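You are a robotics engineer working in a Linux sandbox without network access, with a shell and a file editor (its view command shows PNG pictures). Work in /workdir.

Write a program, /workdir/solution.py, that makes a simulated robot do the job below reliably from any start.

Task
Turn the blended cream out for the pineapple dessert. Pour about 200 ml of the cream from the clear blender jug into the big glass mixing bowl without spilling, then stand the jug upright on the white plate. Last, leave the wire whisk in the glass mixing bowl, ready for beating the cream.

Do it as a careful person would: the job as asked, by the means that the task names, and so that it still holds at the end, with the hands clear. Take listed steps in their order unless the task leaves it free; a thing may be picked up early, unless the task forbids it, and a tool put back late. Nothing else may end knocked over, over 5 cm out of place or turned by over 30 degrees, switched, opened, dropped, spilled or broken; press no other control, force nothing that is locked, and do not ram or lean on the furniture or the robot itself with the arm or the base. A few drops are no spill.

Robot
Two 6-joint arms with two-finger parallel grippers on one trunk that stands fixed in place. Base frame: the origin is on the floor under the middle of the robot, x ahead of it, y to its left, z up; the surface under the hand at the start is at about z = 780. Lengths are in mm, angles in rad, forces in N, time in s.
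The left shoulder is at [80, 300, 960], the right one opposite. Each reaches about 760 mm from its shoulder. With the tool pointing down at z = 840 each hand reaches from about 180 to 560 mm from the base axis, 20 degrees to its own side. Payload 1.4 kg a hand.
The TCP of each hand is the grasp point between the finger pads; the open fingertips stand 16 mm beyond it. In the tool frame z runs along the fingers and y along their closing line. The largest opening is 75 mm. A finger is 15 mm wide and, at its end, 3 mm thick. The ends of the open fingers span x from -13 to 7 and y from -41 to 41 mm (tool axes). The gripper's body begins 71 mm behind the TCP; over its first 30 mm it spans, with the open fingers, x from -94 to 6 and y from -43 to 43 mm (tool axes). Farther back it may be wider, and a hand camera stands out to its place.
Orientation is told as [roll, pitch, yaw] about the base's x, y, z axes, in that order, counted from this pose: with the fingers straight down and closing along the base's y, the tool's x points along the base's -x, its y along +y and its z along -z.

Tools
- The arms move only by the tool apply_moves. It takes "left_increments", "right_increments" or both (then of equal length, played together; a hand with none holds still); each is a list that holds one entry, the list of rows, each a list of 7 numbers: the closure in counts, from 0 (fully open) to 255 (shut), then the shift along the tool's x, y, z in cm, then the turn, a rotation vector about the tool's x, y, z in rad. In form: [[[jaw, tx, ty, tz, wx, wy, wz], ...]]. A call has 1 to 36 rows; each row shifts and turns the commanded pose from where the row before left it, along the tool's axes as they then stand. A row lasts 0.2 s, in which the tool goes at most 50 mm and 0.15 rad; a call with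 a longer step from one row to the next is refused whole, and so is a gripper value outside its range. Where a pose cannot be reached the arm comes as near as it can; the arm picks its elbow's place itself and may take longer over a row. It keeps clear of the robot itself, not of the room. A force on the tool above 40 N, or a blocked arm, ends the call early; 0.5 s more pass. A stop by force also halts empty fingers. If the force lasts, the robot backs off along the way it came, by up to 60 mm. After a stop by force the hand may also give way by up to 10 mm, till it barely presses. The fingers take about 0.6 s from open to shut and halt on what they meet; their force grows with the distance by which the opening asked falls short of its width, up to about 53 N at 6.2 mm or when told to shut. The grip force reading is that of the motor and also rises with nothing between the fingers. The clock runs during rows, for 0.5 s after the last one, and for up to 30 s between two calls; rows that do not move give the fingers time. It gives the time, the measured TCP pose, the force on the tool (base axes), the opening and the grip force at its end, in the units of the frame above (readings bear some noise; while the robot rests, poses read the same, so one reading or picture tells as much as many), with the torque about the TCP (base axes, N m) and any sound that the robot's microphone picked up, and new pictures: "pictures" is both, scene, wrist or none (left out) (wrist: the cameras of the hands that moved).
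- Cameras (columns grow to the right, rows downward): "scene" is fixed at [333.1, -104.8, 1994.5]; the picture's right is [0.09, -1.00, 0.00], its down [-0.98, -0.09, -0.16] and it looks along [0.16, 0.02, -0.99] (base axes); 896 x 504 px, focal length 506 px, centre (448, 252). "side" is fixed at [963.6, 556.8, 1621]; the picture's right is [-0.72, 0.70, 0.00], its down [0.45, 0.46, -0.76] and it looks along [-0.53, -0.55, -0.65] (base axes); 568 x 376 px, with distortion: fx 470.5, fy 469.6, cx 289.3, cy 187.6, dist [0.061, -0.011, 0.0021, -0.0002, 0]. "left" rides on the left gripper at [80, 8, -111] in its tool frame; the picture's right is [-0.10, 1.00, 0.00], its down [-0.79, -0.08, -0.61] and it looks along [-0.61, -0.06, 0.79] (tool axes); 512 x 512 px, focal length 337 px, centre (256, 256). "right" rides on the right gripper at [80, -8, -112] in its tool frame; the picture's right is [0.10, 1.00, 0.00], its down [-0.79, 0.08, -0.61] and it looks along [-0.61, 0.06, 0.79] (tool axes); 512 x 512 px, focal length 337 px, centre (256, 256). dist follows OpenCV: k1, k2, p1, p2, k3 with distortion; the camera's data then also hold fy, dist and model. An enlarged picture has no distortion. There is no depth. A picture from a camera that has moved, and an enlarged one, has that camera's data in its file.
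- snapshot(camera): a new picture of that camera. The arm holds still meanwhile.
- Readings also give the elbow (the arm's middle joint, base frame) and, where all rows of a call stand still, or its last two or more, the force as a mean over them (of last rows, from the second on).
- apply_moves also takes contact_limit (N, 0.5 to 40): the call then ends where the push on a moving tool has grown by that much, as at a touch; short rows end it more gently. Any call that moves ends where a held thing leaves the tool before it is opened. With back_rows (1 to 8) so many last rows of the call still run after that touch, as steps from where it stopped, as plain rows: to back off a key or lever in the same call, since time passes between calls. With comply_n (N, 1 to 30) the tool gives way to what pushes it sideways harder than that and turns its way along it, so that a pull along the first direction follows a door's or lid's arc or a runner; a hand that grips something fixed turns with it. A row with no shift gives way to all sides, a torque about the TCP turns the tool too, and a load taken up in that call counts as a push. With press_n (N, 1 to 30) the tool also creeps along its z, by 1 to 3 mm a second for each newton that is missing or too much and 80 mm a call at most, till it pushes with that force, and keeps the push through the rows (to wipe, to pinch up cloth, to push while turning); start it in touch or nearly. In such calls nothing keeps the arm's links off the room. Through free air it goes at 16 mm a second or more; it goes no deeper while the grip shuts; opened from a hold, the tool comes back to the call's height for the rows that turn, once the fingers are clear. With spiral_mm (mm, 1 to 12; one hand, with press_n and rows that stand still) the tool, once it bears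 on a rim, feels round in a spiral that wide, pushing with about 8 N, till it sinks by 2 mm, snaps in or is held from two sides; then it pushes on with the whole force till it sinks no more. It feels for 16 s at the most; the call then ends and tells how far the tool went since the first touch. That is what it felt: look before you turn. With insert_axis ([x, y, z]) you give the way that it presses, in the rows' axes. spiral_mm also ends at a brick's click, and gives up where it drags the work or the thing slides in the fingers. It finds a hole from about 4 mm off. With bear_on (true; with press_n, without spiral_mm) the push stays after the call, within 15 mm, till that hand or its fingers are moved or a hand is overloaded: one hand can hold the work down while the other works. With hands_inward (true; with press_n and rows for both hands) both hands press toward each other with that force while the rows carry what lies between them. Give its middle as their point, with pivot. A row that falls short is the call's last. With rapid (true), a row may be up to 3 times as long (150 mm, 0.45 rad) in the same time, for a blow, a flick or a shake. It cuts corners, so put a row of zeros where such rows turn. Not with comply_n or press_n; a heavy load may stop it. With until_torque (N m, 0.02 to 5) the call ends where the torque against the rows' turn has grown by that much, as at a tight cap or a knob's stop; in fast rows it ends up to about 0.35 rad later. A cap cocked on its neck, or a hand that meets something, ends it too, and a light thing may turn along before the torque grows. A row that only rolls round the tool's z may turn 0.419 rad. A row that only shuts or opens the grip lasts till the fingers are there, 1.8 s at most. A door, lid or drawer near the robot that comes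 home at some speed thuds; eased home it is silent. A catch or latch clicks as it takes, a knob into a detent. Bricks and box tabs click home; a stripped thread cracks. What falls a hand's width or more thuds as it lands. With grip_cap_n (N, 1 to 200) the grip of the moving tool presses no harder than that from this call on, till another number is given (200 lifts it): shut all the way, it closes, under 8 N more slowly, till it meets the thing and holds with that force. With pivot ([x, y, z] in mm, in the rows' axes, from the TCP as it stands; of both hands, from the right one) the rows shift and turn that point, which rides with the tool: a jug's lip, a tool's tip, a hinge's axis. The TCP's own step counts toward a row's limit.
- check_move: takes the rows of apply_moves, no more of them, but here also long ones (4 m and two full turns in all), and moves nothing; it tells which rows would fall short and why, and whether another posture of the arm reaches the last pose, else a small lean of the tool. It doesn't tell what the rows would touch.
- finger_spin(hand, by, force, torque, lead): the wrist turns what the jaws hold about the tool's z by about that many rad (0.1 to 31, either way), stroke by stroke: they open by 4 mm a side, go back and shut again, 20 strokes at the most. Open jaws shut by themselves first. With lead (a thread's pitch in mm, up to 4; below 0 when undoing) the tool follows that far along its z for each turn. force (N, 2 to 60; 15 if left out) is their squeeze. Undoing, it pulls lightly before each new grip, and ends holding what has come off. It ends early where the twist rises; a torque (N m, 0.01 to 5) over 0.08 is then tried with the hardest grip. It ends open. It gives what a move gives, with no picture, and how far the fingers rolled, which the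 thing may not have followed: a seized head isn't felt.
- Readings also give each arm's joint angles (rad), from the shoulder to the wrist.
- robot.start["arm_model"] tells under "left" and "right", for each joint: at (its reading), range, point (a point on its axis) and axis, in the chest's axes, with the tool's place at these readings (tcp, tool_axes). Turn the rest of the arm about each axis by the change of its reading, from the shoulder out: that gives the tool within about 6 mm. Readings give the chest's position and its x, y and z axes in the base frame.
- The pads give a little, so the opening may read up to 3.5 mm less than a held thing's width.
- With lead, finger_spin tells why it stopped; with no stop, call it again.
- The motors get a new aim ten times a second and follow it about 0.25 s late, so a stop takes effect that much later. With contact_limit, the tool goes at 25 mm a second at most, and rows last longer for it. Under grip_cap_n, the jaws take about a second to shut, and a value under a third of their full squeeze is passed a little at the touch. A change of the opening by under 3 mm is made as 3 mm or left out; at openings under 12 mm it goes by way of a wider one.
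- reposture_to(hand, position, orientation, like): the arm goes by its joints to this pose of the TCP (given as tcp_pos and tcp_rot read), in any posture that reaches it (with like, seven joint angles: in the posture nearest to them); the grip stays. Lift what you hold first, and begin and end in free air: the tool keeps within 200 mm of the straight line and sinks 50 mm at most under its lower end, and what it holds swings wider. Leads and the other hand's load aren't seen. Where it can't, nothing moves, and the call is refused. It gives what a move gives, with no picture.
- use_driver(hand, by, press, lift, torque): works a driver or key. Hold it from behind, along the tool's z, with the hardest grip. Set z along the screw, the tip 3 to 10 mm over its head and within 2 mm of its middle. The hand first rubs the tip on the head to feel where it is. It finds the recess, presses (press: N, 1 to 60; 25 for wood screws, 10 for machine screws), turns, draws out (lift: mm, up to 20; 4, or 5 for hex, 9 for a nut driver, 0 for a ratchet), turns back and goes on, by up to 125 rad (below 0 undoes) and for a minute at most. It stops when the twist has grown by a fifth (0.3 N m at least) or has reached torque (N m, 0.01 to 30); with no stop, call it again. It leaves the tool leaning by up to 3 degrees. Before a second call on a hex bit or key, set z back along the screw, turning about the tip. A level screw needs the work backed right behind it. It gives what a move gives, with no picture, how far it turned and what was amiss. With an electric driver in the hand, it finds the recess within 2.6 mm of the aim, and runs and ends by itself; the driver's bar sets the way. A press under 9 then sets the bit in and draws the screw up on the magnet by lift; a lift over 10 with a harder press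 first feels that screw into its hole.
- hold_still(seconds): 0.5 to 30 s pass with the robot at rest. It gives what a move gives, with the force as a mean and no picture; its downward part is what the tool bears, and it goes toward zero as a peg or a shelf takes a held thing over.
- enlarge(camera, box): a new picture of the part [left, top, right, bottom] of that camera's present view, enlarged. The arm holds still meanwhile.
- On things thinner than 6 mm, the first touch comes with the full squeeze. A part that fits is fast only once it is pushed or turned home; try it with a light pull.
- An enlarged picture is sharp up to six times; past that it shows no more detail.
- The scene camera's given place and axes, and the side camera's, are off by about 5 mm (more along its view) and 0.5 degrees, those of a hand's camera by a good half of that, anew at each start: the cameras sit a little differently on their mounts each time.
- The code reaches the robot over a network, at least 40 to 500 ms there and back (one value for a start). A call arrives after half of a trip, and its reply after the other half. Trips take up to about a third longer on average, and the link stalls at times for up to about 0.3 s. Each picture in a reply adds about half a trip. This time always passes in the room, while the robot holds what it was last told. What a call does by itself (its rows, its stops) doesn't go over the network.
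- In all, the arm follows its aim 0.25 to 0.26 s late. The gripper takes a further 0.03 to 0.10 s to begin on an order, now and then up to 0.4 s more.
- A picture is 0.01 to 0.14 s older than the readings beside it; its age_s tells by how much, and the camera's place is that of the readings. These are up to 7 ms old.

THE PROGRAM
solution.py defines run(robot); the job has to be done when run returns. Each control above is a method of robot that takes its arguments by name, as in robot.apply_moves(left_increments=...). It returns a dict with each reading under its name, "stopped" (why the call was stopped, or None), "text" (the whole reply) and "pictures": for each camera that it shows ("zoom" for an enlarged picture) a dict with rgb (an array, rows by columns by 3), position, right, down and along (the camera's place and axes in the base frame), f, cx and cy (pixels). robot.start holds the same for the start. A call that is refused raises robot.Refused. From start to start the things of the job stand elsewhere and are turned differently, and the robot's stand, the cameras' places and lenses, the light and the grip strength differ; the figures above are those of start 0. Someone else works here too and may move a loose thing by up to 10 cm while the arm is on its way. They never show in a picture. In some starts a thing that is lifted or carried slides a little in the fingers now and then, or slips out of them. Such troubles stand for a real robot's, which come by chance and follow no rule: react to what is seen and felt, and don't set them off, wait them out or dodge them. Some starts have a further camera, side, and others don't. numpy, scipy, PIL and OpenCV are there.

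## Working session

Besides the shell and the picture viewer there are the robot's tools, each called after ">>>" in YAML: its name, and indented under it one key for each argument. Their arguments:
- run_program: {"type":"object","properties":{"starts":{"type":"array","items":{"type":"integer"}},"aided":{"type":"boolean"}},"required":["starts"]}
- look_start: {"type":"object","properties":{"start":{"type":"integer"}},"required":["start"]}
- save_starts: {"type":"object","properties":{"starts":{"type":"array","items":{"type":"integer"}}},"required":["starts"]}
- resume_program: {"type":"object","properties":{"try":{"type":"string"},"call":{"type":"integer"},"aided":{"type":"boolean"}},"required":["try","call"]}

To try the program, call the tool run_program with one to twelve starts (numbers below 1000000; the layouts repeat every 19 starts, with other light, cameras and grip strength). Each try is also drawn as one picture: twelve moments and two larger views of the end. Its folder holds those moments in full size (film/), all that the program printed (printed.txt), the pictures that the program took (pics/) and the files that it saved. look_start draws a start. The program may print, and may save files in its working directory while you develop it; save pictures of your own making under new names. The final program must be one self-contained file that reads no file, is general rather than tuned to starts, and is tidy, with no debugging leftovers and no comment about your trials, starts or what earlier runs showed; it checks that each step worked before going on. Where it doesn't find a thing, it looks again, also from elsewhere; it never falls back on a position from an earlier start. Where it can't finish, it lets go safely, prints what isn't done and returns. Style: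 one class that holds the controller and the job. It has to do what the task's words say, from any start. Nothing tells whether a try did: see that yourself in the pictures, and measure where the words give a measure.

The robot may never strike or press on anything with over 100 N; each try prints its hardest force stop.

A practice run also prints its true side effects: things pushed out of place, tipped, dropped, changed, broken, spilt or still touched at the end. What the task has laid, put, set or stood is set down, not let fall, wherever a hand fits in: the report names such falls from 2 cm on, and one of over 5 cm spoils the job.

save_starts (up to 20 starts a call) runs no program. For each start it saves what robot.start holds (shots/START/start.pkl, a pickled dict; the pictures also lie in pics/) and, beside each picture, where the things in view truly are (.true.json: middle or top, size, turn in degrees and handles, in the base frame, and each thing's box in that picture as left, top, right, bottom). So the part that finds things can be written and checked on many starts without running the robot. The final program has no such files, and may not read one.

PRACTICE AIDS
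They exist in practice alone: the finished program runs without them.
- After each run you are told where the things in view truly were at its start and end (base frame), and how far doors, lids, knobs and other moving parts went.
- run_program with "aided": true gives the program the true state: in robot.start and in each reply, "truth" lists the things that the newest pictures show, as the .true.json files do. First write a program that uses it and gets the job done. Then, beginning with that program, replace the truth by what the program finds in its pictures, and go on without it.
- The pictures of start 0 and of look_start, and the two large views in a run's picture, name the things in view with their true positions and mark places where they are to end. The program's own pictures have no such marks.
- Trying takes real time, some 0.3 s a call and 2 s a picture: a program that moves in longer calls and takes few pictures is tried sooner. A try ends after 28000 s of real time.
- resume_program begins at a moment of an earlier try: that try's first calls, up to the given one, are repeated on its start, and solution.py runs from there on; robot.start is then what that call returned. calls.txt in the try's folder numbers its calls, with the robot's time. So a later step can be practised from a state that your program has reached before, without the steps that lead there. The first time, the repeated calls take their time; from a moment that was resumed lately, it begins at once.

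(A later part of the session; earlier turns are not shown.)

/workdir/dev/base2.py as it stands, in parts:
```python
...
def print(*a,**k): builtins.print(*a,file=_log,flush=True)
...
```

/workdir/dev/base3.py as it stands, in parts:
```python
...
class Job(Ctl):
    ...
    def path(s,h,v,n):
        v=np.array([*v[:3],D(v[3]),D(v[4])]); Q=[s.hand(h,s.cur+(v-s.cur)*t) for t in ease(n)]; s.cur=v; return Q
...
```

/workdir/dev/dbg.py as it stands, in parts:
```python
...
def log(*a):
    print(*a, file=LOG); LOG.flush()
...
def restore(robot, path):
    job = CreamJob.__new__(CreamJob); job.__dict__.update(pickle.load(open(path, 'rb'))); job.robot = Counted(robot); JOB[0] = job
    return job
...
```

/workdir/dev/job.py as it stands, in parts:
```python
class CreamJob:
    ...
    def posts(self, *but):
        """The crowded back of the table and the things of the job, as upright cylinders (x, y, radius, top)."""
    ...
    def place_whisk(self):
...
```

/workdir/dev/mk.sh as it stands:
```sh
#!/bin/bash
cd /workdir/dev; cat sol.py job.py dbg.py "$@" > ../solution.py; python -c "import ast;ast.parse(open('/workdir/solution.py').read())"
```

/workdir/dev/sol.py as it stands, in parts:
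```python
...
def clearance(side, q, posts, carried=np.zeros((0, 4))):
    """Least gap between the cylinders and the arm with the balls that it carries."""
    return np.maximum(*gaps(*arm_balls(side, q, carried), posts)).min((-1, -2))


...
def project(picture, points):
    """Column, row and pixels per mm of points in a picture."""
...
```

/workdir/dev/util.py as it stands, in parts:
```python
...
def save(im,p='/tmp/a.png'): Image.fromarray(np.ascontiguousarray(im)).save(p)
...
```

```bash
cd /workdir/dev; sed -n 501,980p job.py
```

```text
                self.set_jaw(arm, NARROW)
                self.straight(arm, p + DEPTH * R[:, 2] - 2 * UP, step=4)
                self.set_jaw(arm, SHUT)

    def take_jug(self, arm, grip):
        if not self.reach_for(arm, grip):
            self.view_jug()
            raise RuntimeError("the jug was not where the hand went for it")
        self.set_jaw(arm, SHUT)
        self.seat(arm, grip, 3)
        if grip.twist:
            self.twist(arm, grip.twist, SHUT)
            self.seat(arm, grip, 1)
        if abs(self.gap(arm) - grip.width) > 4.5 or self.gap(arm) > grip.snug + 0.8:
            self.let_go(arm, grip)
            self.view_jug()
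            raise RuntimeError("the fingers have no good hold on the jug")
        arm.aim, arm.trim = self.joints(arm), np.zeros(6)
        self.hold = SimpleNamespace(arm=arm, nominal=grip, standing=True, loose=False, score=self.scores["jug"])
        found = self.look("jug", *self.seen["jug"], [10, 10, 6, 0.01, 0.01, 0.06], share=0.7)
        self.tie(*(self.resting("jug", found.origin, yaw_of(found.R)) if found else self.seen["jug"]))
        self.hold.home = self.hold.pose

    def tie(self, origin, R):
        """Note where the held jug is while the arm aims as it does now."""
        hold = self.hold
        p, axes = forward(hold.arm.side, hold.arm.aim)[:2]
        hold.grip = SimpleNamespace(**{**vars(hold.nominal), "axes": R.T @ axes})
        hold.offset = p - origin - R @ hold.grip.point
        hold.origin, hold.R = origin, R
        hold.pose = np.r_[origin, yaw_of(R), tilt_of(R)]
        hold.arm.centre = hold.nominal.axes.T @ (JUG_CENTRE - hold.nominal.point)

    def move_jug(self, way, load=None):
        """Take the held jug through the poses of way."""
        hold, arm = self.hold, self.hold.arm
        load = np.r_[arm.load, np.broadcast_to(self.weight() if load is None else load, len(way))]
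        way = np.vstack([hold.pose, way])
        path = self.bearing(arm, hold.grip, way[:, :3] + hold.offset, heading(way[:, 3], way[:, 4]), load)[0]
        path += (arm.aim - path[0]) * (1 - np.arange(len(path)) / min(len(path) - 1, 4)).clip(0)[:, None]
        went = self.play(arm, path[1:], load[1:])
        p, R = forward(arm.side, arm.aim)[:2]
        hold.R = R @ hold.grip.axes.T
        hold.origin = p - hold.offset - hold.R @ hold.grip.point
        hold.pose = way[-1] if went else np.r_[hold.origin, yaw_of(hold.R), tilt_of(hold.R)]
        if self.gap(arm) < hold.nominal.width / 2:
            self.let_go(arm, hold.nominal)
            raise RuntimeError("the jug has slipped out of the fingers")
        if not went:
            raise RuntimeError("the arm with the jug was stopped")

    def can_hover(self, pose):
        return self.bearing_ease(self.hold.arm, self.hold.grip, pose[:3], heading(*pose[3:])) > -0.2

    def carry(self, goal, land=False):
        """Take the held jug to goal; with land, let what is under it take its weight there."""
        hold = self.hold
        lifted = np.r_[hold.pose[:2], hold.pose[2] + CRUISE, hold.pose[3], 0]
        if hold.standing and self.can_hover(lifted):
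            self.follow(glide(hold.pose, lifted, 7))
            self.see_held()
        self.follow(self.route(hold.arm, hold.grip, hold.pose, goal), land)

    def follow(self, way, land=False):
        """Move the jug along a way. A standing jug's weight is taken up first; with land, it is given up last."""
        shares = np.ones(len(way))
        if self.hold.standing:
            way, shares = np.vstack([[self.hold.pose] * 3, way]), np.r_[0.3, 0.6, 0.85, shares]
        if land:
            way, shares = np.vstack([way, [way[-1]] * 6]), np.r_[shares, 1 - ease(5), 0]
        self.hold.standing = False
        self.move_jug(way, shares * self.weight())
        self.hold.standing = land

    def see_swung(self):
        """Look for the held jug in all the ways in which its handle can swivel, swing and slide between the fingers."""
        hold, outline, finds = self.hold, THINGS["jug"].outline, []
        p, hand = forward(hold.arm.side, hold.arm.aim)[:2]
        swivel, swing, slide = self.rng.uniform([-1.9, -1.0, -20], [1.9, 1.0, 60], (120000, 3)).T
        axes = (turn(np.outer(swing, hand[:, 1]) + self.rng.normal(0, 0.06, (len(swing), 3)))
                @ hand @ hold.nominal.axes.T @ heading(swivel))
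        origins = self.rng.normal(p, 12, (len(swing), 3)) - axes @ hold.nominal.point - slide[:, None] * axes[..., 2]
        for camera in sorted(self.cameras.keys() - SIDES):
            picture = self.picture(camera, "jug", (p + hold.origin) / 2 - 60 * UP, np.eye(3), 270)
            promise = np.concatenate([match(picture, picture["maps"][0], outline, *poses)
                                      for poses in zip(np.split(origins, 240), np.split(axes, 240))])
            finds += [fit(picture, outline, origins[k], axes[k], [10, 10, 10, 0.1, 0.1, 0.15], self.rng, 1000, 1)
                      for k in np.argsort(-promise)[:12]]
        rough = best_of(finds)
        return self.look("jug", rough.origin, rough.R, [8, 8, 8, 0.06, 0.06, 0.1], rough.picture["camera"], share=0.8)

    def see_held(self, tie=True):
        """See where the held jug has really got to, and make sure that it is still firm in the fingers."""
        hold = self.hold
        found = self.look("jug", hold.origin, hold.R, [12, 12, 14, 0.06, 0.06, 0.06], tries=8000, share=0.7)
        if not found or found.score < 0.55 * hold.score:
            found = best_of([found, self.see_swung()])
        if found:
            hold.score = found.score
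            hand = forward(hold.arm.side, hold.arm.aim)[1]
            swing = np.linalg.norm(turn_vector(found.R @ hold.nominal.axes @ hand.T))
            if swing > 0.45 or found.origin[2] < hold.origin[2] - 38:
                hold.loose = True
                raise RuntimeError("the jug has slid or swung round in the fingers")
            if tie:
                self.tie(found.origin, found.R)
        return found

    def tie_hanging(self):
        """Tie the jug as it would be if it were swung upright. Returns how that moves the lowest point of its foot."""
        found = self.see_swung()
        if not found:
            return np.zeros(3)
        p = self.pose(self.hold.arm)[0]
        sideways = np.cross(found.R[:, 2], UP)
        righting = turn(sideways / np.sinc(np.arccos(min(found.R[2, 2], 1.0)) / np.pi))
        edge = found.origin + JUG_BORE * np.cross(found.R[:, 2], sideways) / (np.linalg.norm(sideways) + 1e-6)
        self.tie(p + righting @ (found.origin - p), righting @ found.R)
        return righting @ (edge - p) - (edge - p)

    def right_jug(self):
        """Stand a jug that hangs askew: set it on the edge of its foot, roll it upright and let go."""
        hold = self.hold
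        if abs(hold.pose[4]) < 0.2:
            self.tie_hanging()
        goal = self.swapping_goal(hold.arm, hold.grip, hold.pose, list(product(self.arms.values(), HANDLE_GRIPS[:2])))
        spot = np.r_[(goal.pose if goal else hold.home)[:2], TABLE - 3, (goal.pose if goal else hold.home)[3:]]
        self.carry(spot + [0, 0, HOVER + DROOP, 0, 0])
        shift = np.r_[self.tie_hanging(), 0, 0]
        for _ in range(4):
            spot[3:] = hold.pose[3], 0
            way = np.vstack([glide(hold.pose, spot + shift, 14), glide(spot + shift, spot, 18), [spot] * 3])
            self.move_jug(way, hold.arm.load * np.r_[np.ones(14), 1 - ease(18), np.zeros(3)])
            shift = np.r_[self.tie_hanging(), 0, 0]
            if np.linalg.norm(shift) < 15 and hold.pose[2] - shift[2] < TABLE + 10:
                break
            spot[:2] = (hold.pose - shift)[:2]
        self.seen["jug"] = self.resting("jug", hold.origin, hold.pose[3])
        self.let_go(hold.arm, hold.nominal)

    def set_down(self, goal, onto=None):
        """Stand the jug under the pose goal and let go; where the arm can hover there, line it up first."""
        hold = self.hold
        if self.can_hover(goal):
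            self.carry(goal)
            for _ in range(4):
                if not self.see_held():
                    break
                astray = np.linalg.norm(hold.pose[:2] - goal[:2])
                if astray > 50 or hold.R[2, 2] < np.cos(0.25) or abs(wrap(hold.pose[3] - goal[3])) > 0.3:
                    raise RuntimeError("the jug has shifted in the fingers")
                if astray < 4 and hold.R[2, 2] > np.cos(0.03):
                    break
                goal = np.r_[goal[:3], hold.pose[3], 0]
                self.move_jug(glide(hold.pose, goal, 5))
            if onto:
                self.confirm(onto)
            rest = np.r_[goal[:2], goal[2] - HOVER - 3, hold.pose[3], 0]
            self.follow(glide(hold.pose, rest, 12), land=True)
        else:
            rest = goal - [0, 0, HOVER, 0, 0]
            self.carry(rest, land=True)
        self.see_held(False)
        self.seen["jug"] = np.r_[rest[:2], goal[2] - HOVER], heading(rest[3])
        self.let_go(hold.arm, hold.nominal)

    def choose_grip(self, goal_for, takers):
        """Arm and grip for the standing jug: one that reaches the goal, else one that can pass the jug on."""
        origin, R = self.seen["jug"]
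        start = np.r_[origin, yaw_of(R), 0]
        passing = partial(self.swapping_goal, takers=takers)
        for grips, aim in zip((HANDLE_GRIPS, HANDLE_GRIPS, PLAIN_GRIPS, RIM_GRIPS), (goal_for, *[passing] * 3)):
            options = []
            for arm, grip in product(self.arms.values(), grips):
                handy = self.approach_ease(arm, grip, origin, R)
                goal = handy > 0 and aim(arm, grip, start)
                if goal:
                    strain = max(-self.bearing_ease(arm, grip, origin, R), 0)
                    options.append((grip.liking * min(handy, goal.merit) / (1 + strain), arm, grip))
            if options:
                return max(options, key=lambda option: option[0])[1:]
        raise self.no_plan("no hand can get at the jug")

    def fetch_jug(self, goal_for):
        """Get the jug into a hand that can take it to goal_for(arm, grip, start); returns that pose."""
        if self.hold and self.hold.loose:
            self.right_jug()
        for _ in range(8):
            hold = self.hold
            if not hold:
                for name in ("jug", "bowl", "plate"):
                    self.locate(name)
                with suppress(RuntimeError):
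                    self.locate("whisk")
            elif hold.nominal.twist:
                goal = goal_for(hold.arm, hold.grip, hold.pose)
                if goal:
                    return goal.pose
                if hold.standing and self.slack < MAX_SLACK and goal_for(hold.arm, hold.nominal, hold.pose):
                    raise self.no_plan("the grip has come out a little askew")
            takers = [taker for taker in product(self.arms.values(), HANDLE_GRIPS[:2]) if goal_for(*taker)]
            if not takers:
                raise self.no_plan("no arm can bring the jug to where it is needed")
            if not hold:
                self.take_jug(*self.choose_grip(goal_for, takers))
                continue
            goal = self.swapping_goal(hold.arm, hold.grip, hold.pose, takers)
            if not goal:
                raise self.no_plan("there is no place to pass the jug on")
            self.set_down(goal.pose)
        raise RuntimeError("the jug could not be taken by its handle")

    # ------------------------------------------------------------ pouring

    def tip(self, yaw, tilt, step):
        """Tilt the jug about its lip over the bowl, by about a step a row."""
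        hold = self.hold
        goal = self.over_bowl(hold.pose[3] + wrap(yaw - hold.pose[3]), tilt)
        shift = np.linalg.norm(lip_of(goal) - lip_of(hold.pose))
        n = int(1.5 * max(abs(tilt - hold.pose[4]) / step, shift / 8)) + 3
        load = self.weight()
        self.volume = min(self.volume, volume_kept(tilt))
        self.move_jug(glide(hold.pose, goal, n), np.linspace(load, self.weight(), n))

    def watch_lip(self, yaw, tie):
        """The jug as it is seen over the bowl, and how far its lip is from where it belongs."""
        found = self.see_held(tie)
        if not found:
            self.tip(yaw, REST_TILT, 0.05)
            raise RuntimeError("the jug does not show over the bowl")
        return found, np.linalg.norm(found.origin + found.R @ LIP - lip_of(self.over_bowl(yaw, tilt_of(found.R))))

    def pour_to(self, yaw, tilt):
        """Tip the jug by small steps up to a tilt and let the cream run. Returns the tilt that was reached."""
        hold = self.hold
        resting = hold.pose
        onset = min(tilt_to_keep(self.volume), tilt) - 0.05
        for k in range(4):
            self.tip(yaw, onset - 0.02, 0.035)
            self.watch_lip(yaw, True)
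            self.tip(yaw, onset, 0.02)
            found, astray = self.watch_lip(yaw, False)
            if astray < 14:
                break
        try:
            self.confirm("bowl")
        except RuntimeError:
            self.move_jug(glide(hold.pose, resting, 12))
            raise
        for _ in range(15):
            missing = tilt - tilt_of(found.R)
            if missing < 0.004 or astray > 35:
                break
            self.tip(yaw, hold.pose[4] + np.clip(0.6 * missing, 0.006, 0.04), 0.008)
            found, astray = self.watch_lip(yaw, False)
        if astray < 35:
            self.reading = self.robot.hold_still(seconds=7)
        return tilt_of(found.R)

    def gauge(self, yaw, reached):
        """Tip the jug back and measure what is left; where the cream is out of sight, go by the tilt reached."""
        self.tip(yaw, REST_TILT, 0.05)
        self.reading = self.robot.hold_still(seconds=4)
        volume, plainness = self.measure_cream([self.watch_lip(yaw, True)[0]])
        return volume if plainness > 0.24 else volume_kept(reached)

    def pour_cream(self):
        """Pour in portions, each a little short of what is still wanted, and measure after each."""
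        if self.keep is None:
            self.fill = self.volume = self.measure_standing()
            self.keep = max(self.volume - PORTION, 20)
            self.tilt = tilt_to_keep(self.keep) - 0.02
        goal = self.fetch_jug(self.pouring_goal)
        self.carry(goal)
        yaw = goal[3]
        self.watch_lip(yaw, True)
        for _ in range(5):
            self.confirm("bowl")
            reached = self.pour_to(yaw, self.tilt)
            self.volume = self.gauge(yaw, reached)
            if self.volume < self.keep + 8:
                return
            self.tilt = reached + min(tilt_to_keep(self.keep) - tilt_to_keep(self.volume), 0.05)
        raise RuntimeError("too little cream has come out")

    # ------------------------------------------------------------ the jug on the plate

    def on_plate(self):
        jug, plate = self.locate("jug"), self.locate("plate")
        return np.linalg.norm((jug.origin - plate.origin)[:2]) < 30

    def place_jug(self):
        if self.hold:
            self.locate("plate")
        if self.hold or not self.on_plate():
            self.set_down(self.fetch_jug(self.plate_goal), "plate")
            if not self.on_plate():
                raise RuntimeError("the jug does not stand in the middle of the plate")

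    # ------------------------------------------------------------ the whisk

    def bowl_goal(self, arm, grip):
        """Pose of the whisk with its wires on the bowl's floor and its handle on the rim that suits this grip best."""
        yaws, rolls = (a.ravel() for a in np.meshgrid(np.radians(np.arange(-180, 180, 10.0)), np.arange(-0.9, 1, 0.15)))
        axes = heading(yaws, 0.47) @ turn(np.multiply.outer(rolls, [1.0, 0, 0]))
        origins = self.seen["bowl"][0] + INSET * heading(yaws)[..., 0] + 42 * UP - 92 * axes[..., 0]
        around = self.posts("whisk", "bowl")
        rim = np.c_[self.seen["bowl"][0][:2] + circle(112, 0, 36)[1:, :2], np.tile([9, TABLE + BOWL_HEIGHT], (36, 1))]
        merit = np.minimum(self.approach_ease(arm, grip, origins, axes, around),
                           self.approach_ease(arm, grip, origins + 60 * UP, axes, around))
        origins, axes, merit = (a[merit > 0] for a in (origins, axes, merit))
        merit *= self.approach_ease(arm, grip, origins, axes, rim).clip(max=0.4)
        merit /= 1 + np.abs((axes @ grip.axes)[:, 2, 1])
        return (origins[merit.argmax()], axes[merit.argmax()]) if (merit > 0).any() else None

    def table_goal(self, arm, grip):
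        """A free place on the table where this grip can leave the whisk for the other hand."""
        x, y, yaws = (a.ravel() for a in np.meshgrid(np.arange(430, 600, 30.0), np.arange(-100, 110, 30.0),
                                                     np.radians(np.arange(-180, 180, 15.0))))
        origins, axes = np.c_[x, y, TABLE + WHISK_HEIGHT + 0 * x], heading(yaws, WHISK_SLOPE)
        balls = place(WHISK_BALLS, origins, axes)
        room = np.maximum(*gaps(balls, WHISK_BALLS[:, 3], self.posts("whisk"))).min((-1, -2))
        merit = np.min([(room - 15) / 25, (balls[..., 0].min(-1) - 400) / 25,
                        self.approach_ease(arm, grip, origins, axes)], 0)
        origins, axes, merit = (a[merit > 0] for a in (origins, axes, merit))
        other = next(other for other in self.arms.values() if other is not arm)
        handy = [self.approach_ease(other, g, origins, axes) for g in WHISK_GRIPS if self.bowl_goal(other, g)]
        merit = np.minimum(merit, np.max([0 * merit, *handy], 0))
        return (origins[merit.argmax()], axes[merit.argmax()]) if (merit > 0).any() else None

    def plan_whisk(self):
        """Arm, grip and the function that gives its goal: the bowl if it can be reached."""
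        options = [(min(self.approach_ease(arm, grip, *self.seen["whisk"]), 0.7) * grip.liking
                    * 0.7 ** sum(grip is used for used in self.tried), arm, grip)
                   for arm in self.arms.values() for grip in WHISK_GRIPS]
        options.sort(key=lambda option: -option[0])
        for goal_for in (self.bowl_goal, self.table_goal):
            for merit, arm, grip in options:
                if merit > 0 and goal_for(arm, grip):
                    return arm, grip, goal_for
        raise self.no_plan("no hand can get at the whisk")

    def carry_whisk(self, origin, R):
        """Bring the held whisk to hover over this pose."""
        arm, grip = self.hold.arm, self.hold.nominal
        carried = np.c_[(WHISK_BALLS[:, :3] - grip.point) @ grip.axes, WHISK_BALLS[:, 3]]
        arm.trim = np.zeros(6)
        if self.hold.standing:
            self.hold.standing = False
            p, axes = self.pose(arm)
            self.straight(arm, p - 35 * axes[:, 2] + 40 * UP, step=12)
        if self.gap(arm) > 12:
            self.travel(arm, self.hand_at(arm, grip, origin, R, (0, 110))[0], carried=carried)
        if self.gap(arm) <= 12:
            self.let_go(arm, grip)
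            raise RuntimeError("the whisk has slipped out of the fingers")

    def lay_whisk(self, origin, R):
        """Lower the hovering whisk into this pose and let go."""
        arm = self.hold.arm
        aim = origin + R @ self.hold.nominal.point
        self.straight(arm, aim + 55 * UP, step=12)
        self.trim(arm)
        for depth in (8, 20, 32):
            self.straight(arm, aim - depth * UP, step=5)
            if self.pose(arm)[0][2] > aim[2] - depth + 11:
                break
        self.let_go(arm, self.hold.nominal)

    def take_whisk(self):
        self.locate("whisk")
        arm, grip, goal_for = self.plan_whisk()
        self.tried.append(grip)
        if not self.reach_for(arm, grip):
            raise RuntimeError("the whisk has been moved")
        self.set_jaw(arm, SHUT)
        if not 14 < self.gap(arm) < 24:
            self.let_go(arm, grip)
            raise RuntimeError("the fingers have missed the whisk's handle")
        self.hold = SimpleNamespace(arm=arm, nominal=grip, goal_for=goal_for, standing=True, loose=False,
                                    home=self.seen.pop("whisk"))

    def in_bowl(self):
        """Whether the whisk shows in the bowl, lying any way round."""
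        middle, R = self.locate("bowl").origin + 84 * UP, heading(0.0, 0.47)
        if self.look("whisk", middle, R, [50, 50, 5, 0.06, 0.06, np.pi], tries=60000, share=1.55):
            return True
        arm = self.arms["left" if middle[1] > 0 else "right"]
        self.overlook(arm, middle)
        found = self.look("whisk", middle, R, [70, 70, 15, 0.08, 0.08, np.pi], arm.name, 60000, 1.55)
        self.park(arm)
        return bool(found)

    def place_whisk(self):
        if not self.hold and "whisk" not in self.seen and self.in_bowl():
            return
        for _ in range(2):
            self.locate("bowl")
            if not self.hold:
                self.take_whisk()
            goal_for = self.hold.goal_for
            goal = goal_for(self.hold.arm, self.hold.nominal)
            if not goal:
                raise self.no_plan("the whisk cannot be brought to the bowl")
            self.carry_whisk(*goal)
            self.confirm("bowl")
            self.lay_whisk(*goal)
            if goal_for == self.bowl_goal:
                break
        if not self.in_bowl():
            raise RuntimeError("the whisk does not lie in the bowl")

    # ------------------------------------------------------------ the job

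    def align(self, name):
        """Find a thing and shift the fixed cameras so that they agree on where it is."""
        self.shifts.update({(name, camera): self.shifts["jug", camera].copy() for camera in self.cameras})
        self.locate(name)
        origin, R = self.seen[name]
        for camera in self.fixed_cameras(name, origin, R):
            found = self.look(name, origin, R, [14, 14, 12, 0.008, 0.008, 0.03], camera, 20000)
            if found:
                self.shifts[name, camera] += origin - found.origin

    def survey(self):
        """Take the hands out of the view and find the things of the job."""
        for arm in self.arms.values():
            if arm.jaw == OPEN:
                self.straight(arm, arm.command[0] + [-40, 0, 70], step=45, jaw=AJAR)
            self.play(arm, glide(arm.aim, PARKED, 12))
        self.align("jug")
        self.back = max(self.back, self.seen["jug"][0][0] + 50)
        for name in ("bowl", "plate"):
            self.align(name)
        with suppress(RuntimeError):
            self.align("whisk")

    def put_back(self):
        """Return what is in a hand to where it was taken from."""
        hold = self.hold
        if hold and hold.loose:
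            self.right_jug()
        elif hold and hold.standing:
            self.let_go(hold.arm, hold.nominal)
        elif hold and hold.nominal.thing == "jug":
            self.set_down(hold.home + [0, 0, HOVER, 0, 0])
        elif hold:
            self.carry_whisk(*hold.home)
            self.lay_whisk(*hold.home)

    def achieve(self, step):
        """Try a step until it has worked. Returns what went wrong last if it never does."""
        self.slack = 0.0
        for _ in range(9):
            try:
                return step()
            except (RuntimeError, self.robot.Refused) as error:
                trouble = str(error)
        return trouble

    def run(self):
        steps = [(self.survey, "finding the things"), (self.pour_cream, "pouring the cream"),
                 (self.place_jug, "standing the jug on the plate"), (self.place_whisk, "leaving the whisk in the bowl"),
                 (self.place_jug, "checking that the jug still stands on the plate")]
        for k, (step, _) in enumerate(steps):
            trouble = self.achieve(step)
            if trouble:
                self.achieve(self.put_back)
                print(f"Stopped because {trouble}. Not done: {', '.join(title for _, title in steps[k:])}.")
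                return
        print(f"The cream is poured (about {self.fill - self.volume:.0f} ml), the jug stands on the plate "
              "and the whisk lies in the bowl.")
```

```bash
cd /workdir/dev; cat lg.sh pv.py gp.py; ls ..; ls -d ../*/065* | head -20
```

```text
#!/bin/bash
# lg.sh RUN FROM TO : compact log lines between calls
awk -v a=$2 -v b=$3 '{ if (match($0,/\[[0-9]+[]|]/)) n=substr($0,RSTART+1,RLENGTH-2)+0; if (n>=a && n<=b) print }' /workdir/runs/$1/log.txt | sed 's/  */ /g; s/\. / /g; s/\.\]/]/g' | cut -c1-${4:-150}
import glob,os,sys
from PIL import Image, ImageDraw
def files(run):
    d=f'/workdir/runs/{run}'
    calls=[l.split() for l in open(d+'/calls.txt')]
    pc=[int(c[0]) for c in calls if len(c)>3 and c[3] in('enlarge','snapshot')]
    fs=sorted(glob.glob(d+'/pics/*.png'),key=lambda f:int(os.path.basename(f).split('_')[0]))
    return dict(zip(pc[::-1],fs[::-1]))
if __name__=='__main__':
    m=files(sys.argv[1]); cs=[int(a) for a in sys.argv[2:]]
    ims=[Image.open(m[c]).convert('RGB') for c in cs]
    cols=2 if len(ims)<=4 else 3; w=1400//cols
    for i in ims: i.thumbnail((w,w))
    h=max(i.size[1] for i in ims); w=max(i.size[0] for i in ims)
    W=Image.new('RGB',(w*cols,h*((len(ims)+cols-1)//cols)))
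    for k,i in enumerate(ims):
        ImageDraw.Draw(i).text((3,3),str(cs[k]),fill=(255,0,0)); W.paste(i,(w*(k%cols),h*(k//cols)))
    W.save('/tmp/a.png')
import sys,re,glob
for d in sorted(glob.glob(f'/workdir/runs/{sys.argv[1]}*')):
    out=[]; on=False
    for l in open(d+'/log.txt'):
        if ' take_jug ' in l and '->' not in l: out.append('| '+l.split()[2][0]+l.split()[3].replace('_GRIPS','').replace('HANDLE','H')); on=True; last=None; carried=False
        elif re.search(r'\] let_go ',l): on=False
        elif on and re.search(r'\] carry ',l): out.append('C'); carried=True
        elif on and ' gap ' in l:
            g=float(re.search(r'gap ([\d.]+)',l).group(1))
            if g<20 and (g!=last or not carried): out.append(str(g)); last=g
    print(d.split('_start')[-1],' '.join(out))
dev
pics
runs
shots
solution.py
start0
../runs/065_start2017
../runs/065_start3007
../runs/065_start3010
../runs/065_start3011
../runs/065_start3012
../runs/065_start3014
../runs/065_start3015
```

```bash
cd /workdir/dev; ./lg.sh 065_start3010 135 200 170
```

```text
 [135] left at [524 465 949] err [-0 0 0] [-0.1 0 0.1] lag 1 gap 15.6 F [0.9, -0.7, 0.5]
 [136] left at [524 467 949] err [-0 2 0] [-0.2 -0 0.7] lag 2 gap 29.6 F [-0.3, 0.8, -0.4]
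 [137] left at [525 461 950] err [ 0 -2 1] [ 0.2 -0.3 -0.1] lag 2 gap 29.6 F [-3.5, -3.1, 1.9]
 [138] left at [524 462 950] err [-0 -1 1] [ 0 -0.1 0 ] lag 1 gap 39.4 F [-2.0, -2.3, 0.3]
 [139] left at [509 467 945] err [ 2 0 -6] [-0.6 0.8 0.2] lag 7 gap 39.4 F [3.5, 1.5, -1.9]
 [140] left at [490 471 961] err [ 3 -0 -2] [ 0 -0 0.2] lag 3 gap 39.4 F [3.4, 1.1, -3.1]
 [141] left at [472 476 979] err [ 4 1 -1] [ 0.2 -0.2 0.1] lag 4 gap 39.4 F [3.4, 2.4, -2.7]
 [145] fit jug side (498 358 785 y-102.1 t0.7 s-0.3) 0.436 d [-1 1 -2] [-0.3 0.7 1.1]
 [146] fit plate side (497 357 770 y-1.0 t-0.0 s-0.2) 0.592 d [ 0 -0 -10] [-0.2 -0 -0.3]
CHECKPOINT place_jug call 146
[146|282s] place_whisk
 [147] fit bowl side (614 -169 781 y-0.5 t0.2 s-0.0) 0.251 d [-0 -0 1] [-0 0.2 -0.5]
 [147|282s] take_whisk
 [148] fit whisk side (443 7 799 y83.4 t-4.2 s0.3) 0.566 d [-0 0 -0] [ 0.3 -0 0.3]
 [148|282s] plan_whisk
 plan_whisk -> (right, WHISK_GRIPS2, bowl_goal)
 [148|282s] reach_for right WHISK_GRIPS2
 [149] right at [ 422 -128 929] err [-6 -5 -2] [-1.5 3.1 -2.4] lag 8 gap 39.8 F [-5.3, -2.6, -0.5]
 [150] right at [ 423 -124 891] err [-5 -4 -1] [-1.3 2.5 -2.2] lag 7 gap 39.8 F [2.3, 0.5, 1.6]
 [151] fit near whisk right (448 31 796 y87.5 t-2.8 s0.1) 0.551 d [25 -2 -5] [0.4 1.4 4 ]
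 [152] right at [435 -87 840] err [-8 -6 -4] [-1.1 2.7 -2 ] lag 11 gap 39.8 F [3.2, 1.2, 0.4]
 [153] fit near whisk right (444 34 799 y87.6 t-3.5 s-0.3) 0.526 d [ 2 4 -1] [-0.3 0.7 0.2]
 [154] right at [438 -71 818] err [-1 -0 1] [-0.1 0.6 -0.4] lag 8 gap 39.8 F [0.5, 0.2, 1.7]
 [155] right at [438 -65 802] err [-2 -2 6] [ 0 0.3 -0 ] lag 11 gap 39.4 F [-2.4, -2.4, 5.2]
 reach_for -> True
 [156] right at [440 -64 802] err [ 0 -0 6] [ 0.4 -0.2 -0.1] lag 9 gap 19.7 F [-0.7, -1.0, 4.0]
 [157] right at [427 -80 856] err [-12 -5 -19] [-1.7 4.6 -1.8] lag 23 gap 19.7 F [1.0, 1.3, -3.2]
 [159] fit bowl side (616 -170 777 y-0.0 t0.1 s-0.1) 0.158 d [ 1 -2 -3] [-0.1 0.1 0.5]
 [159|310s] scan bowl side [614.27, -168.84, 780.0] 120 120
 [160] fit bowl side (615 -170 778 y-0.0 t0.0 s-0.1) 0.159 d [ 1 -1 -2] [-0.1 0 -0 ]
 scan -> (615 -170 778 y-0.0 t0.0 s-0.1) 0.159
 [161] fit bowl side (616 -170 778 y-0.0 t0.0 s0.1) 0.155 d [ 0 -0 -2] [ 0.1 0 -0 ]
 [162] fit bowl scene (615 -170 780 y0.0 t-0.2 s0.4) 0.261 d [-1 -0 0] [ 0.4 -0.2 0 ]
 [162|310s] lay_whisk [571.83, -118.26, 863.67] <3x3>
 [163] right at [522 -45 985] err [ 7 9 19] [ 2.6 -2.2 0.5] lag 22 gap 19.4 F [3.9, 1.5, 5.9]
 [164] right at [533 -41 958] err [18 13 56] [ 5.5 -10 2.1] lag 76 gap 19.7 F [-1.9, -0.8, 10.9]
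 [164|322s] let_go right WHISK_GRIPS2
 [165] right at [534 -41 962] err [1 0 4] [ 0.4 -1 0 ] lag 20 gap 19.7 F [2.2, 0.8, 4.4]
 [166] right at [526 -48 942] err [ -8 -7 -16] [-2 3.2 -1.3] lag 3 gap 29.6 F [-0.7, 0.0, 1.4]
 [167] right at [526 -48 942] err [ -8 -7 -16] [-2 3.3 -1.3] lag 3 gap 29.6 F [-0.5, 0.2, 2.0]
 [168] right at [525 -50 938] err [ -9 -9 -20] [-2.4 3.6 -1.6] lag 7 gap 39.4 F [0.6, -0.2, 0.3]
 [169] right at [526 -56 957] err [ 2 -3 -17] [-1.4 3.1 -1.9] lag 17 gap 39.4 F [5.3, 2.7, -0.8]
 [170] right at [514 -71 977] err [ 3 -1 -16] [-1.4 3.2 -2.1] lag 17 gap 39.4 F [6.0, 2.6, 0.6]
 [173|339s] in_bowl
 [174] fit bowl side (614 -169 781 y0.5 t0.1 s-0.1) 0.251 d [ 0 -0 1] [-0.1 0.1 1.1]
 [175] fit whisk side (720 -98 866 y177.1 t25.0 s-3.3) 0.177 d [93 72 49] [-77.6 -5.2 159.2]
 [176] fit whisk scene (658 -118 862 y-151.8 t25.5 s2.8) 0.211 d [40 52 17] [ 67.8 -4.2 -135.8]
 [179] fit whisk right (579 -227 888 y-8.1 t32.8 s-1.6) 0.211 d [-42 -58 5] [ 2.7 6 -7.8]
 in_bowl -> False
 !! RAISED the whisk does not lie in the bowl
[180|349s] place_whisk
 [180|349s] in_bowl
 [181] fit bowl side (614 -169 781 y0.2 t0.1 s0.1) 0.252 d [0 0 1] [ 0.1 0.1 -0.3]
 [182] fit whisk side (716 -97 862 y179.2 t28.5 s-3.3) 0.151 d [91 72 44] [-83.3 -5.1 158.5]
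 [183] fit whisk scene (657 -122 860 y-152.2 t25.4 s3.1) 0.220 d [40 47 15] [ 68.1 -4.6 -136.1]
 [186] fit whisk right (610 -66 866 y-99.0 t26.9 s6.6) 0.168 d [ -5 103 -1] [ 49 -5.7 -86 ]
 in_bowl -> False
 [188] fit bowl side (614 -169 781 y0.2 t0.1 s0.1) 0.254 d [-0 0 1] [0.1 0.1 0 ]
 [188|358s] take_whisk
 [188|358s] search whisk
 [189|362s] scan whisk right [460, -20] 150 260
 [190] fit whisk right (628 32 804 y14.1 t-5.6 s-0.6) 0.324 d [168 52 -8] [ 0.6 -1.5 14.1]
 scan -> (628 32 804 y14.1 t-5.6 s-0.6) 0.324
 [192] fit whisk side (559 -8 800 y11.4 t-4.1 s-0.5) 0.504 d [-76 -21 6] [-0.7 0.1 -2.7]
 search -> (559 -8 800 y11.4 t-4.1 s-0.5) 0.504
 [192|366s] plan_whisk
 plan_whisk -> (left, WHISK_GRIPS3, bowl_goal)
 [192|366s] reach_for left WHISK_GRIPS3
 [193] left at [403 -36 924] err [-2 3 3] [ 0 0.5 -0.2] lag 5 gap 39.4 F [-3.5, 5.4, -0.9]
 [194] left at [409 -39 890] err [-1 -1 7] [-0.8 -0.2 0.1] lag 7 gap 39.4 F [2.6, -3.7, 1.5]
 [195] fit near whisk left (575 -18 796 y10.8 t-2.4 s0.5) 0.533 d [ 14 -13 -5] [ 0.5 1.8 -0.6]
 [196] left at [450 -42 846] err [-2 0 6] [-0 -0.5 0 ] lag 6 gap 39.4 F [-2.2, 0.4, 0.3]
 [197] fit near whisk left (579 -12 800 y11.5 t-2.9 s-0.1) 0.468 d [ 5 5 -0] [-0.1 1.3 0.7]
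 [198] left at [468 -34 817] err [-2 0 1] [0.1 0 0.1] lag 7 gap 39.4 F [-4.0, 3.0, -0.1]
 [199] left at [479 -33 802] err [-2 -1 5] [-0 -0 -0.2] lag 11 gap 39.4 F [-8.4, 7.1, 1.5]
 reach_for -> True
 [200] left at [482 -35 803] err [ 1 -3 6] [-0.5 -0.6 -0.3] lag 12 gap 19.4 F [-3.5, 1.9, 2.5]
```

```bash
cd /workdir/dev; python pv.py 065_start3010 153 159 162 174 176 179; grep -n "^ *15[6-9]\|^ *16[0-9]\|^ *17[0-2]" ../runs/065_start3010/calls.txt | cut -c1-200; ls ../runs/065_start3010 ../runs/065_start3010/film
```

```text
156:156 299.6 s apply_moves
157:157 302.5 s apply_moves
158:158 309.5 s apply_moves
159:159 309.6 s enlarge
160:160 310.4 s enlarge
161:161 313.5 s enlarge
162:162 314.4 s enlarge
163:163 317.6 s apply_moves
164:164 322.2 s apply_moves
165:165 323.4 s apply_moves
166:166 325.9 s apply_moves
167:167 326.9 s apply_moves
168:168 329.1 s apply_moves
169:169 330.5 s apply_moves
170:170 331.9 s apply_moves
171:171 333.4 s apply_moves
172:172 334.6 s apply_moves
../runs/065_start3010:
calls.txt
ck_place_jug.pkl
ck_place_whisk.pkl
ck_pour_cream.pkl
ck_survey.pkl
film
film.png
fits.pkl
log.txt
pics
printed.txt
solution.py

../runs/065_start3010/film:
00_0s.png
01_27s.png
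02_48s.png
03_83s.png
04_101s.png
05_134s.png
06_165s.png
07_213s.png
08_253s.png
09_313s.png
10_371s.png
11_445s.png
```

View /tmp/a.png

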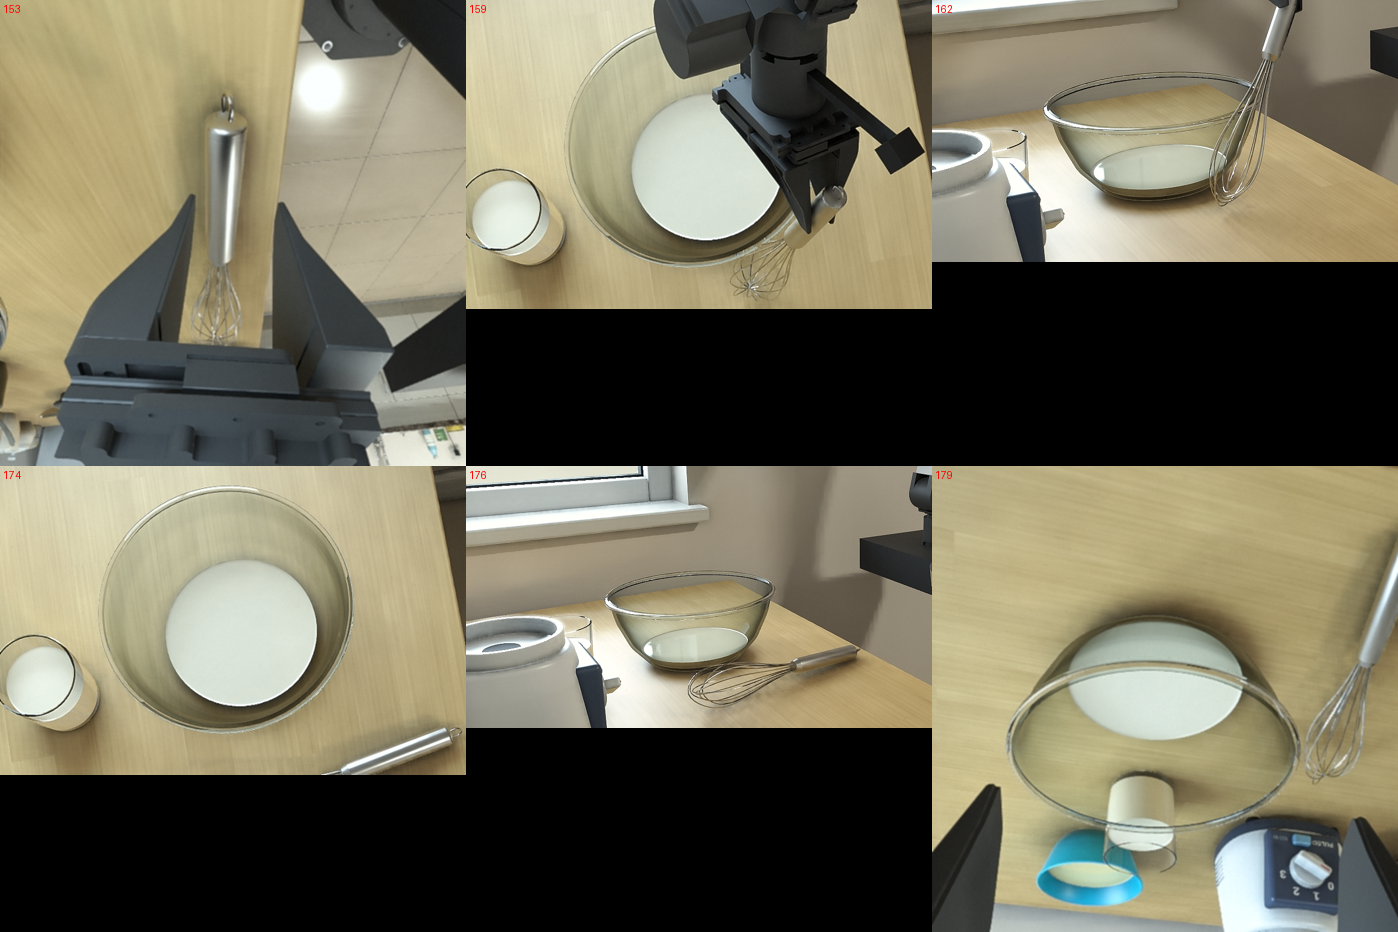

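```bash
cd /workdir/dev; cat dbg.py; echo ------; cat f3.py; echo -----; cat f4.py | head -60; echo ----; cat mk2.sh; wc mock.py
```

```text
# ======== development logging ========
import pickle, time, traceback, os
np.set_printoptions(linewidth=200, suppress=True, precision=1)
LOG = open('log.txt', 'w')
def log(*a):
    print(*a, file=LOG); LOG.flush()
class Counted:
    def __init__(s, robot, n=0): s.r = robot; s.n = n; s.start = robot.start; s.Refused = robot.Refused; s.last = robot.start; s.truth = {}; s.note(robot.start)
    def note(s, r):
        t = r.get('truth')
        if t:
            for x in (t['things'] if isinstance(t, dict) else t): s.truth[x['name']] = x
    def __getattr__(s, k):
        f = getattr(s.r, k)
        def g(**kw):
            s.n += 1; r = f(**kw); s.last = r if 'time' in r else s.last; s.note(r)
            if r.get('stopped'): log('  !! call', s.n, 'stopped:', r['stopped'])
            for line in r.get('text', '').split('\n'):
                if 'sound' in line.lower() or 'hear' in line.lower() or 'short' in line.lower(): log('  ~~ call', s.n, line[:200])
            return r
        return g
NAMES = dict(jug='blender jug', bowl='glass mixing bowl', plate='side plate', whisk='whisk')
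def fp(o, R): return '(%.0f %.0f %.0f y%.1f t%.1f s%.1f)' % (*o, np.degrees(yaw_of(R)), np.degrees(tilt_of(R)), np.degrees(np.arcsin(R[2, 1])))
def show(a):
    if isinstance(a, SimpleNamespace):
        if hasattr(a, 'side'): return a.name
        if hasattr(a, 'merit'): return show(a.pose) + ' m%.2f' % a.merit
        if hasattr(a, 'score'): return fp(a.origin, a.R) + ' %.3f' % a.score
        if hasattr(a, 'point'):
            return next((f'{n}{k}' for n in ('HANDLE_GRIPS', 'PLAIN_GRIPS', 'RIM_GRIPS', 'WHISK_GRIPS') for k, g in enumerate(globals().get(n, [])) if g is a), 'grip')
    if isinstance(a, np.ndarray):
        if a.shape == (5,): return '[%.0f %.0f %.0f y%.1f t%.1f]' % (*a[:3], *np.degrees(a[3:]))
        if a.size > 6: return '<%s>' % 'x'.join(map(str, a.shape))
        return str(np.round(a, 2).tolist())
    if isinstance(a, (tuple, list)): return '(' + ', '.join(map(show, a)) + ')'
    if isinstance(a, (float, np.floating)): return '%.2f' % a
    if callable(a): return getattr(a, '__name__', 'fn')
    return str(a)[:60]
NEST = [0]
def traced(name):
    f = getattr(CreamJob, name, None)
    if f is None: return
    if isinstance(CreamJob.__dict__[name], staticmethod): f = (lambda f0: lambda self, *a, **k: f0(*a, **k))(f)
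    def g(self, *a, **k):
        log('  ' * NEST[0] + f'[{self.robot.n}|{self.robot.last.get("time", 0):.0f}s] {name}', *map(show, a))
        NEST[0] += 1
        try: r = f(self, *a, **k)
        except RuntimeError as e:
            if NEST[0] == 1: log('  !! RAISED', e)
            raise
        finally: NEST[0] -= 1
        if r is not None: log('  ' * NEST[0] + f'  {name} ->', show(r))
        return r
    g.__name__ = name
    setattr(CreamJob, name, g)
for _n in TRACE if 'TRACE' in globals() else ('see_swung tie_hanging right_jug no_plan search scan view_jug in_bowl gauge take_jug turn_jug set_down let_go carry fetch_jug reach_for pour_to pour_cream measure_cream plan_whisk measure_standing take_whisk put_back lay_whisk place_jug place_whisk recover give_up').split(): traced(_n)
_fit = fit
FITS = []
def fit(picture, outline, origin, R, spread, rng, tries=6000, keep=3, pivot=None):
    r = _fit(picture, outline, origin, R, spread, rng, tries, keep, pivot)
    name = next((n for n, t in THINGS.items() if t.outline is outline), '?')
    cam = 'wrist' if picture['position'][2] < 1500 and picture['position'][0] < 800 and picture['rgb'].shape[0] == picture['rgb'].shape[1] else 'fixed'
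    d = R.T @ (r.origin - origin)
    if keep == 1: return r
    log('  ' * NEST[0] + f'[{JOB[0].robot.n}] fit {name} {picture["camera"]}', show(r), 'd', np.round(d), np.round(np.degrees(turn_vector(R.T @ r.R)), 1))
    FITS.append((JOB[0].robot.n, name, origin, R, spread, r.origin, r.R, r.score, JOB[0].robot.truth.get(NAMES.get(name)), {k: picture[k] for k in ('f', 'cx', 'cy', 'position')})); pickle.dump(FITS, open('fits.pkl', 'wb'))
    return r
_play = CreamJob.play
def play(self, arm, path, load=None, jaw=None):
    ok = _play(self, arm, path, load, jaw)
    if VERBOSE or not ok or arm.load or (self.pose(arm)[0][2] < 1000 and len(path) and arm.aim is not None):
        p, R = self.pose(arm); a, B = forward(arm.side, arm.aim)[:2]
        log('  ' * NEST[0] + f'[{self.robot.n}] {arm.name} at', np.round(p), 'err', np.round(p - a), np.round(np.degrees(turn_vector(R @ B.T)), 1), 'lag %.0f' % np.linalg.norm(p - arm.command[0]), 'gap', self.gap(arm), 'F', self.reading[arm.name + '_contact_force'])
    return ok
CreamJob.play = play
JOB = [None]; VERBOSE = False
def checkpoint(job, tag):
    d = {k: v for k, v in job.__dict__.items() if k not in ('robot',)}
    pickle.dump(d, open(f'ck_{tag}.pkl', 'wb')); log('CHECKPOINT', tag, 'call', job.robot.n)
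def restore(robot, path):
    job = CreamJob.__new__(CreamJob); job.__dict__.update(pickle.load(open(path, 'rb'))); job.robot = Counted(robot); JOB[0] = job
    return job
def begin(robot):
    JOB[0] = CreamJob(Counted(robot)); return JOB[0]
def guarded(f):
    def run(robot):
        try: f(robot)
        except Exception: log(traceback.format_exc()); print('EXC')
    return run

_mc = CreamJob.measure_cream
def measure_cream(self, jugs, up=None):
    jugs = list(jugs)
    if len(jugs) > 1: log('   each', [show(_mc(self, [j], up)) for j in jugs])
    return _mc(self, jugs, up)
CreamJob.measure_cream = measure_cream
------
_ach=CreamJob.achieve
def achieve(self,step):
    r=_ach(self,step); checkpoint(self,step.__name__); return r
CreamJob.achieve=achieve
@guarded
def run(robot):
    j=begin(robot); j.run()
    if not j.hold:
        global PORTION; PORTION=0
        v=j.measure_standing(); log('FINAL keep',j.keep,'wedge',j.volume,'upright',v); print('poured', j.keep+200-v)
    import resource; log('PEAK MB',resource.getrusage(0).ru_maxrss//1024)
-----
@guarded
def run(robot):
    j=setup(robot,0); hold=j.hold
    a=hold.pose+[0,0,70,0,0]
    way=np.vstack([[hold.pose]*3,hold.pose+(a-hold.pose)*ease(21)[:,None]])
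    j.move_jug(way[:-3],np.r_[.3,.6,.85,np.ones(18)]*j.weight())
    u,v,s=project(j.cameras['scene'],np.array([530,70,930.]))
    for k in range(8):
        r=j.robot.enlarge(camera='scene',box=[int(u-190*s),int(v-190*s),int(u+190*s),int(v+190*s)])
        log(r.get('time'),r.get('left_finger_gap'),r.get('left_grasp_force'),r.get('left_tcp_pos'))
----
#!/bin/bash
(python mock.py 0 1 2 3 4 5 6 7 8 9 > /tmp/m1 2>&1 &  python mock.py 10 11 12 13 14 15 16 17 18 > /tmp/m2 2>&1; wait); cat /tmp/m1 /tmp/m2 | sed 's/ whisk.* V/ V/; s/ t[0-9]* n[0-9]*//; s/ c(.*cpu[0-9]*//; s/\(P-*[0-9]*\) \1/\1/' | cut -c1-200
  55  265 4687 mock.py
```

```bash
cd /workdir/dev; cat > f6.py <<'E'
_travel=CreamJob.travel
def travel(self, arm, goal, jaw=None, carried=np.zeros((0,4))):
    if not len(carried): return _travel(self,arm,goal,jaw,carried)
    real=CreamJob.play
    def chunks(s,arm,path,load=None,jaw=None):
        log('room',np.round(clearance(arm.side,path,s.posts(),carried)))
        for k in range(0,len(path),6):
            shot(s,arm)
            real(s,arm,path[k:k+6],load,jaw)
        shot(s,arm)
        return True
    CreamJob.play=chunks
    try: _travel(self,arm,goal,jaw,carried)
    finally: CreamJob.play=real
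    raise SystemExit
def shot(s,arm):
    u,v,k=project(s.cameras['scene'],np.array([540,-80,900.]))
    s.robot.enlarge(camera='scene',box=[int(u-260*k),int(v-200*k),int(u+260*k),int(v+200*k)])
CreamJob.travel=travel
def run(robot):
    j=restore(robot,'/workdir/runs/065_start3010/ck_place_jug.pkl')
    try: j.place_whisk()
    except SystemExit: pass
E
./mk.sh f6.py
```

```text
(no output)
```

>>> resume_program:
  try: "065_start3010"
  call: 146

```text
start 3010: the program ran to its end; ended at 331 s after 34 calls; force stops 0; side effects: whisk is still touched; picture: runs/066_start3010/film.png
truly, at the start (base frame, mm): blender jug middle [671.0, 76.0, 891.0], turned -19.0 degrees; glass mixing bowl middle [620.0, -170.0, 830.0], turned -90.0 degrees; side plate middle [502.0, 357.0, 790.0], turned 161.0 degrees; whisk middle [447.0, 8.0, 807.0], turned 83.0 degrees; teaspoon middle [792.0, 274.0, 834.0], turned -75.0 degrees; small black cup middle [798.0, 245.0, 808.0], turned -90.0 degrees; drinking glass middle [808.0, -140.0, 826.0], turned -90.0 degrees
truly, at the end (base frame, mm): blender jug middle [507.0, 374.0, 897.0], turned -102.0 degrees; glass mixing bowl middle [620.0, -170.0, 830.0], turned -90.0 degrees; side plate middle [502.0, 357.0, 790.0], turned 161.0 degrees; whisk middle [547.0, -54.0, 923.0], turned 19.0 degrees; blender speed dial middle [807.0, 59.0, 857.0], turned to 0.0 degrees (shut 0.0, open 135.0); drinking glass middle [808.0, -140.0, 826.0], turned -90.0 degrees; pulse button middle [813.0, 54.0, 818.0], slid to -0.0 (shut 0.0, open 3.0); blender base middle [895.0, 59.0, 857.0], turned -90.0 degrees
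truly, parts that move: blender speed dial turns from 0 (shut) to 135 (open) degrees: 0 at the start, 0 to 0 on the way, 0 at the end; pulse button slides from 0 (shut) to 3 (open) mm: -0 at the start, -0 to -0 on the way, -0 at the end
```

```bash
cd /workdir/dev; cut -c1-260 ../runs/066_start3010/log.txt | sed 's/  */ /g' | tail -22; python - <<'E'
import glob,os
from PIL import Image, ImageDraw
fs=sorted(glob.glob('/workdir/runs/066_start3010/pics/*.png'),key=lambda f:int(os.path.basename(f).split('_')[0]))
print(len(fs))
fs=fs[-9:]
ims=[Image.open(f).convert('RGB') for f in fs]
for i in ims: i.thumbnail((460,460))
w,h=ims[-1].size
W=Image.new('RGB',(w*3,h*3))
for k,i in enumerate(ims): W.paste(i,(w*(k%3),h*(k//3)))
W.save('/tmp/a.png')
E
```

```text
 [9|297s] scan whisk right [460, -20] 150 260
 [10] fit whisk right (495 46 797 y88.8 t-6.5 s-1.2) 0.387 d [34. 66. -5.] [ 7.3 -2.7 88.5]
 scan -> (495 46 797 y88.8 t-6.5 s-1.2) 0.387
 [12] fit whisk side (443 7 800 y83.0 t-4.0 s-0.0) 0.533 d [-40. 51. 3.] [-0.4 0.2 -5.8]
 search -> (443 7 800 y83.0 t-4.0 s-0.0) 0.533
 [12|302s] plan_whisk
 plan_whisk -> (right, WHISK_GRIPS2, bowl_goal)
 [12|302s] reach_for right WHISK_GRIPS2
 [13] right at [ 421. -127. 928.] err [-6. -4. -3.] [-1.4 2.9 -2.4] lag 8 gap 39.8 F [-6.0, -2.6, -0.5]
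 [14] right at [ 422. -124. 892.] err [-6. -4. 0.] [-1.1 2.3 -2.1] lag 7 gap 39.8 F [0.6, -0.9, 2.1]
 [15] fit near whisk right (449 31 798 y86.8 t-3.5 s-0.1) 0.545 d [25. -4. -3.] [0.2 0.7 3.8]
 [16] right at [434. -88. 840.] err [-10. -7. -4.] [-1.3 3.3 -2.3] lag 13 gap 39.8 F [-1.0, -1.9, 0.4]
 [17] fit near whisk right (443 34 799 y87.7 t-3.4 s0.4) 0.518 d [ 2. 6. -1.] [0.5 0.8 0.9]
 [18] right at [439. -71. 816.] err [ 0. -0. -1.] [ 0.1 0.4 -0.4] lag 10 gap 39.8 F [6.0, 2.4, 0.5]
 [19] right at [439. -64. 802.] err [-1. 0. 6.] [ 0.2 0. -0. ] lag 9 gap 39.4 F [-0.4, -1.1, 4.3]
 reach_for -> True
 [20] right at [441. -63. 802.] err [2. 1. 6.] [ 0.5 -0.6 -0.1] lag 7 gap 19.7 F [1.0, 0.3, 4.7]
 [21] right at [428. -76. 858.] err [-12. -3. -17.] [-1.8 4.5 -1.7] lag 21 gap 19.7 F [0.3, 1.5, -2.4]
room [34. 35. 36. 35. 33. 31. 29. 27. 31. 34. 38. 37. 37. 37. 26. 28. 30. 31. 30. 29. 28. 26. 24. 22. 20. 18. 16. 15. 13. 12. 12. 12.]
 [23] right at [431. -80. 867.] err [-10. -5. -17.] [-2.3 3.9 -1.2] lag 20 gap 19.7 F [0.9, 0.8, -1.4]
 [25] right at [435. -76. 891.] err [ -8. -5. -18.] [-2.6 4.3 -1.1] lag 21 gap 19.7 F [6.5, 3.2, -2.6]
 [27] right at [449. -45. 935.] err [-12. 12. -14.] [0.7 3.7 2.6] lag 22 gap 19.7 F [-0.8, 2.3, -2.2]
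18
```

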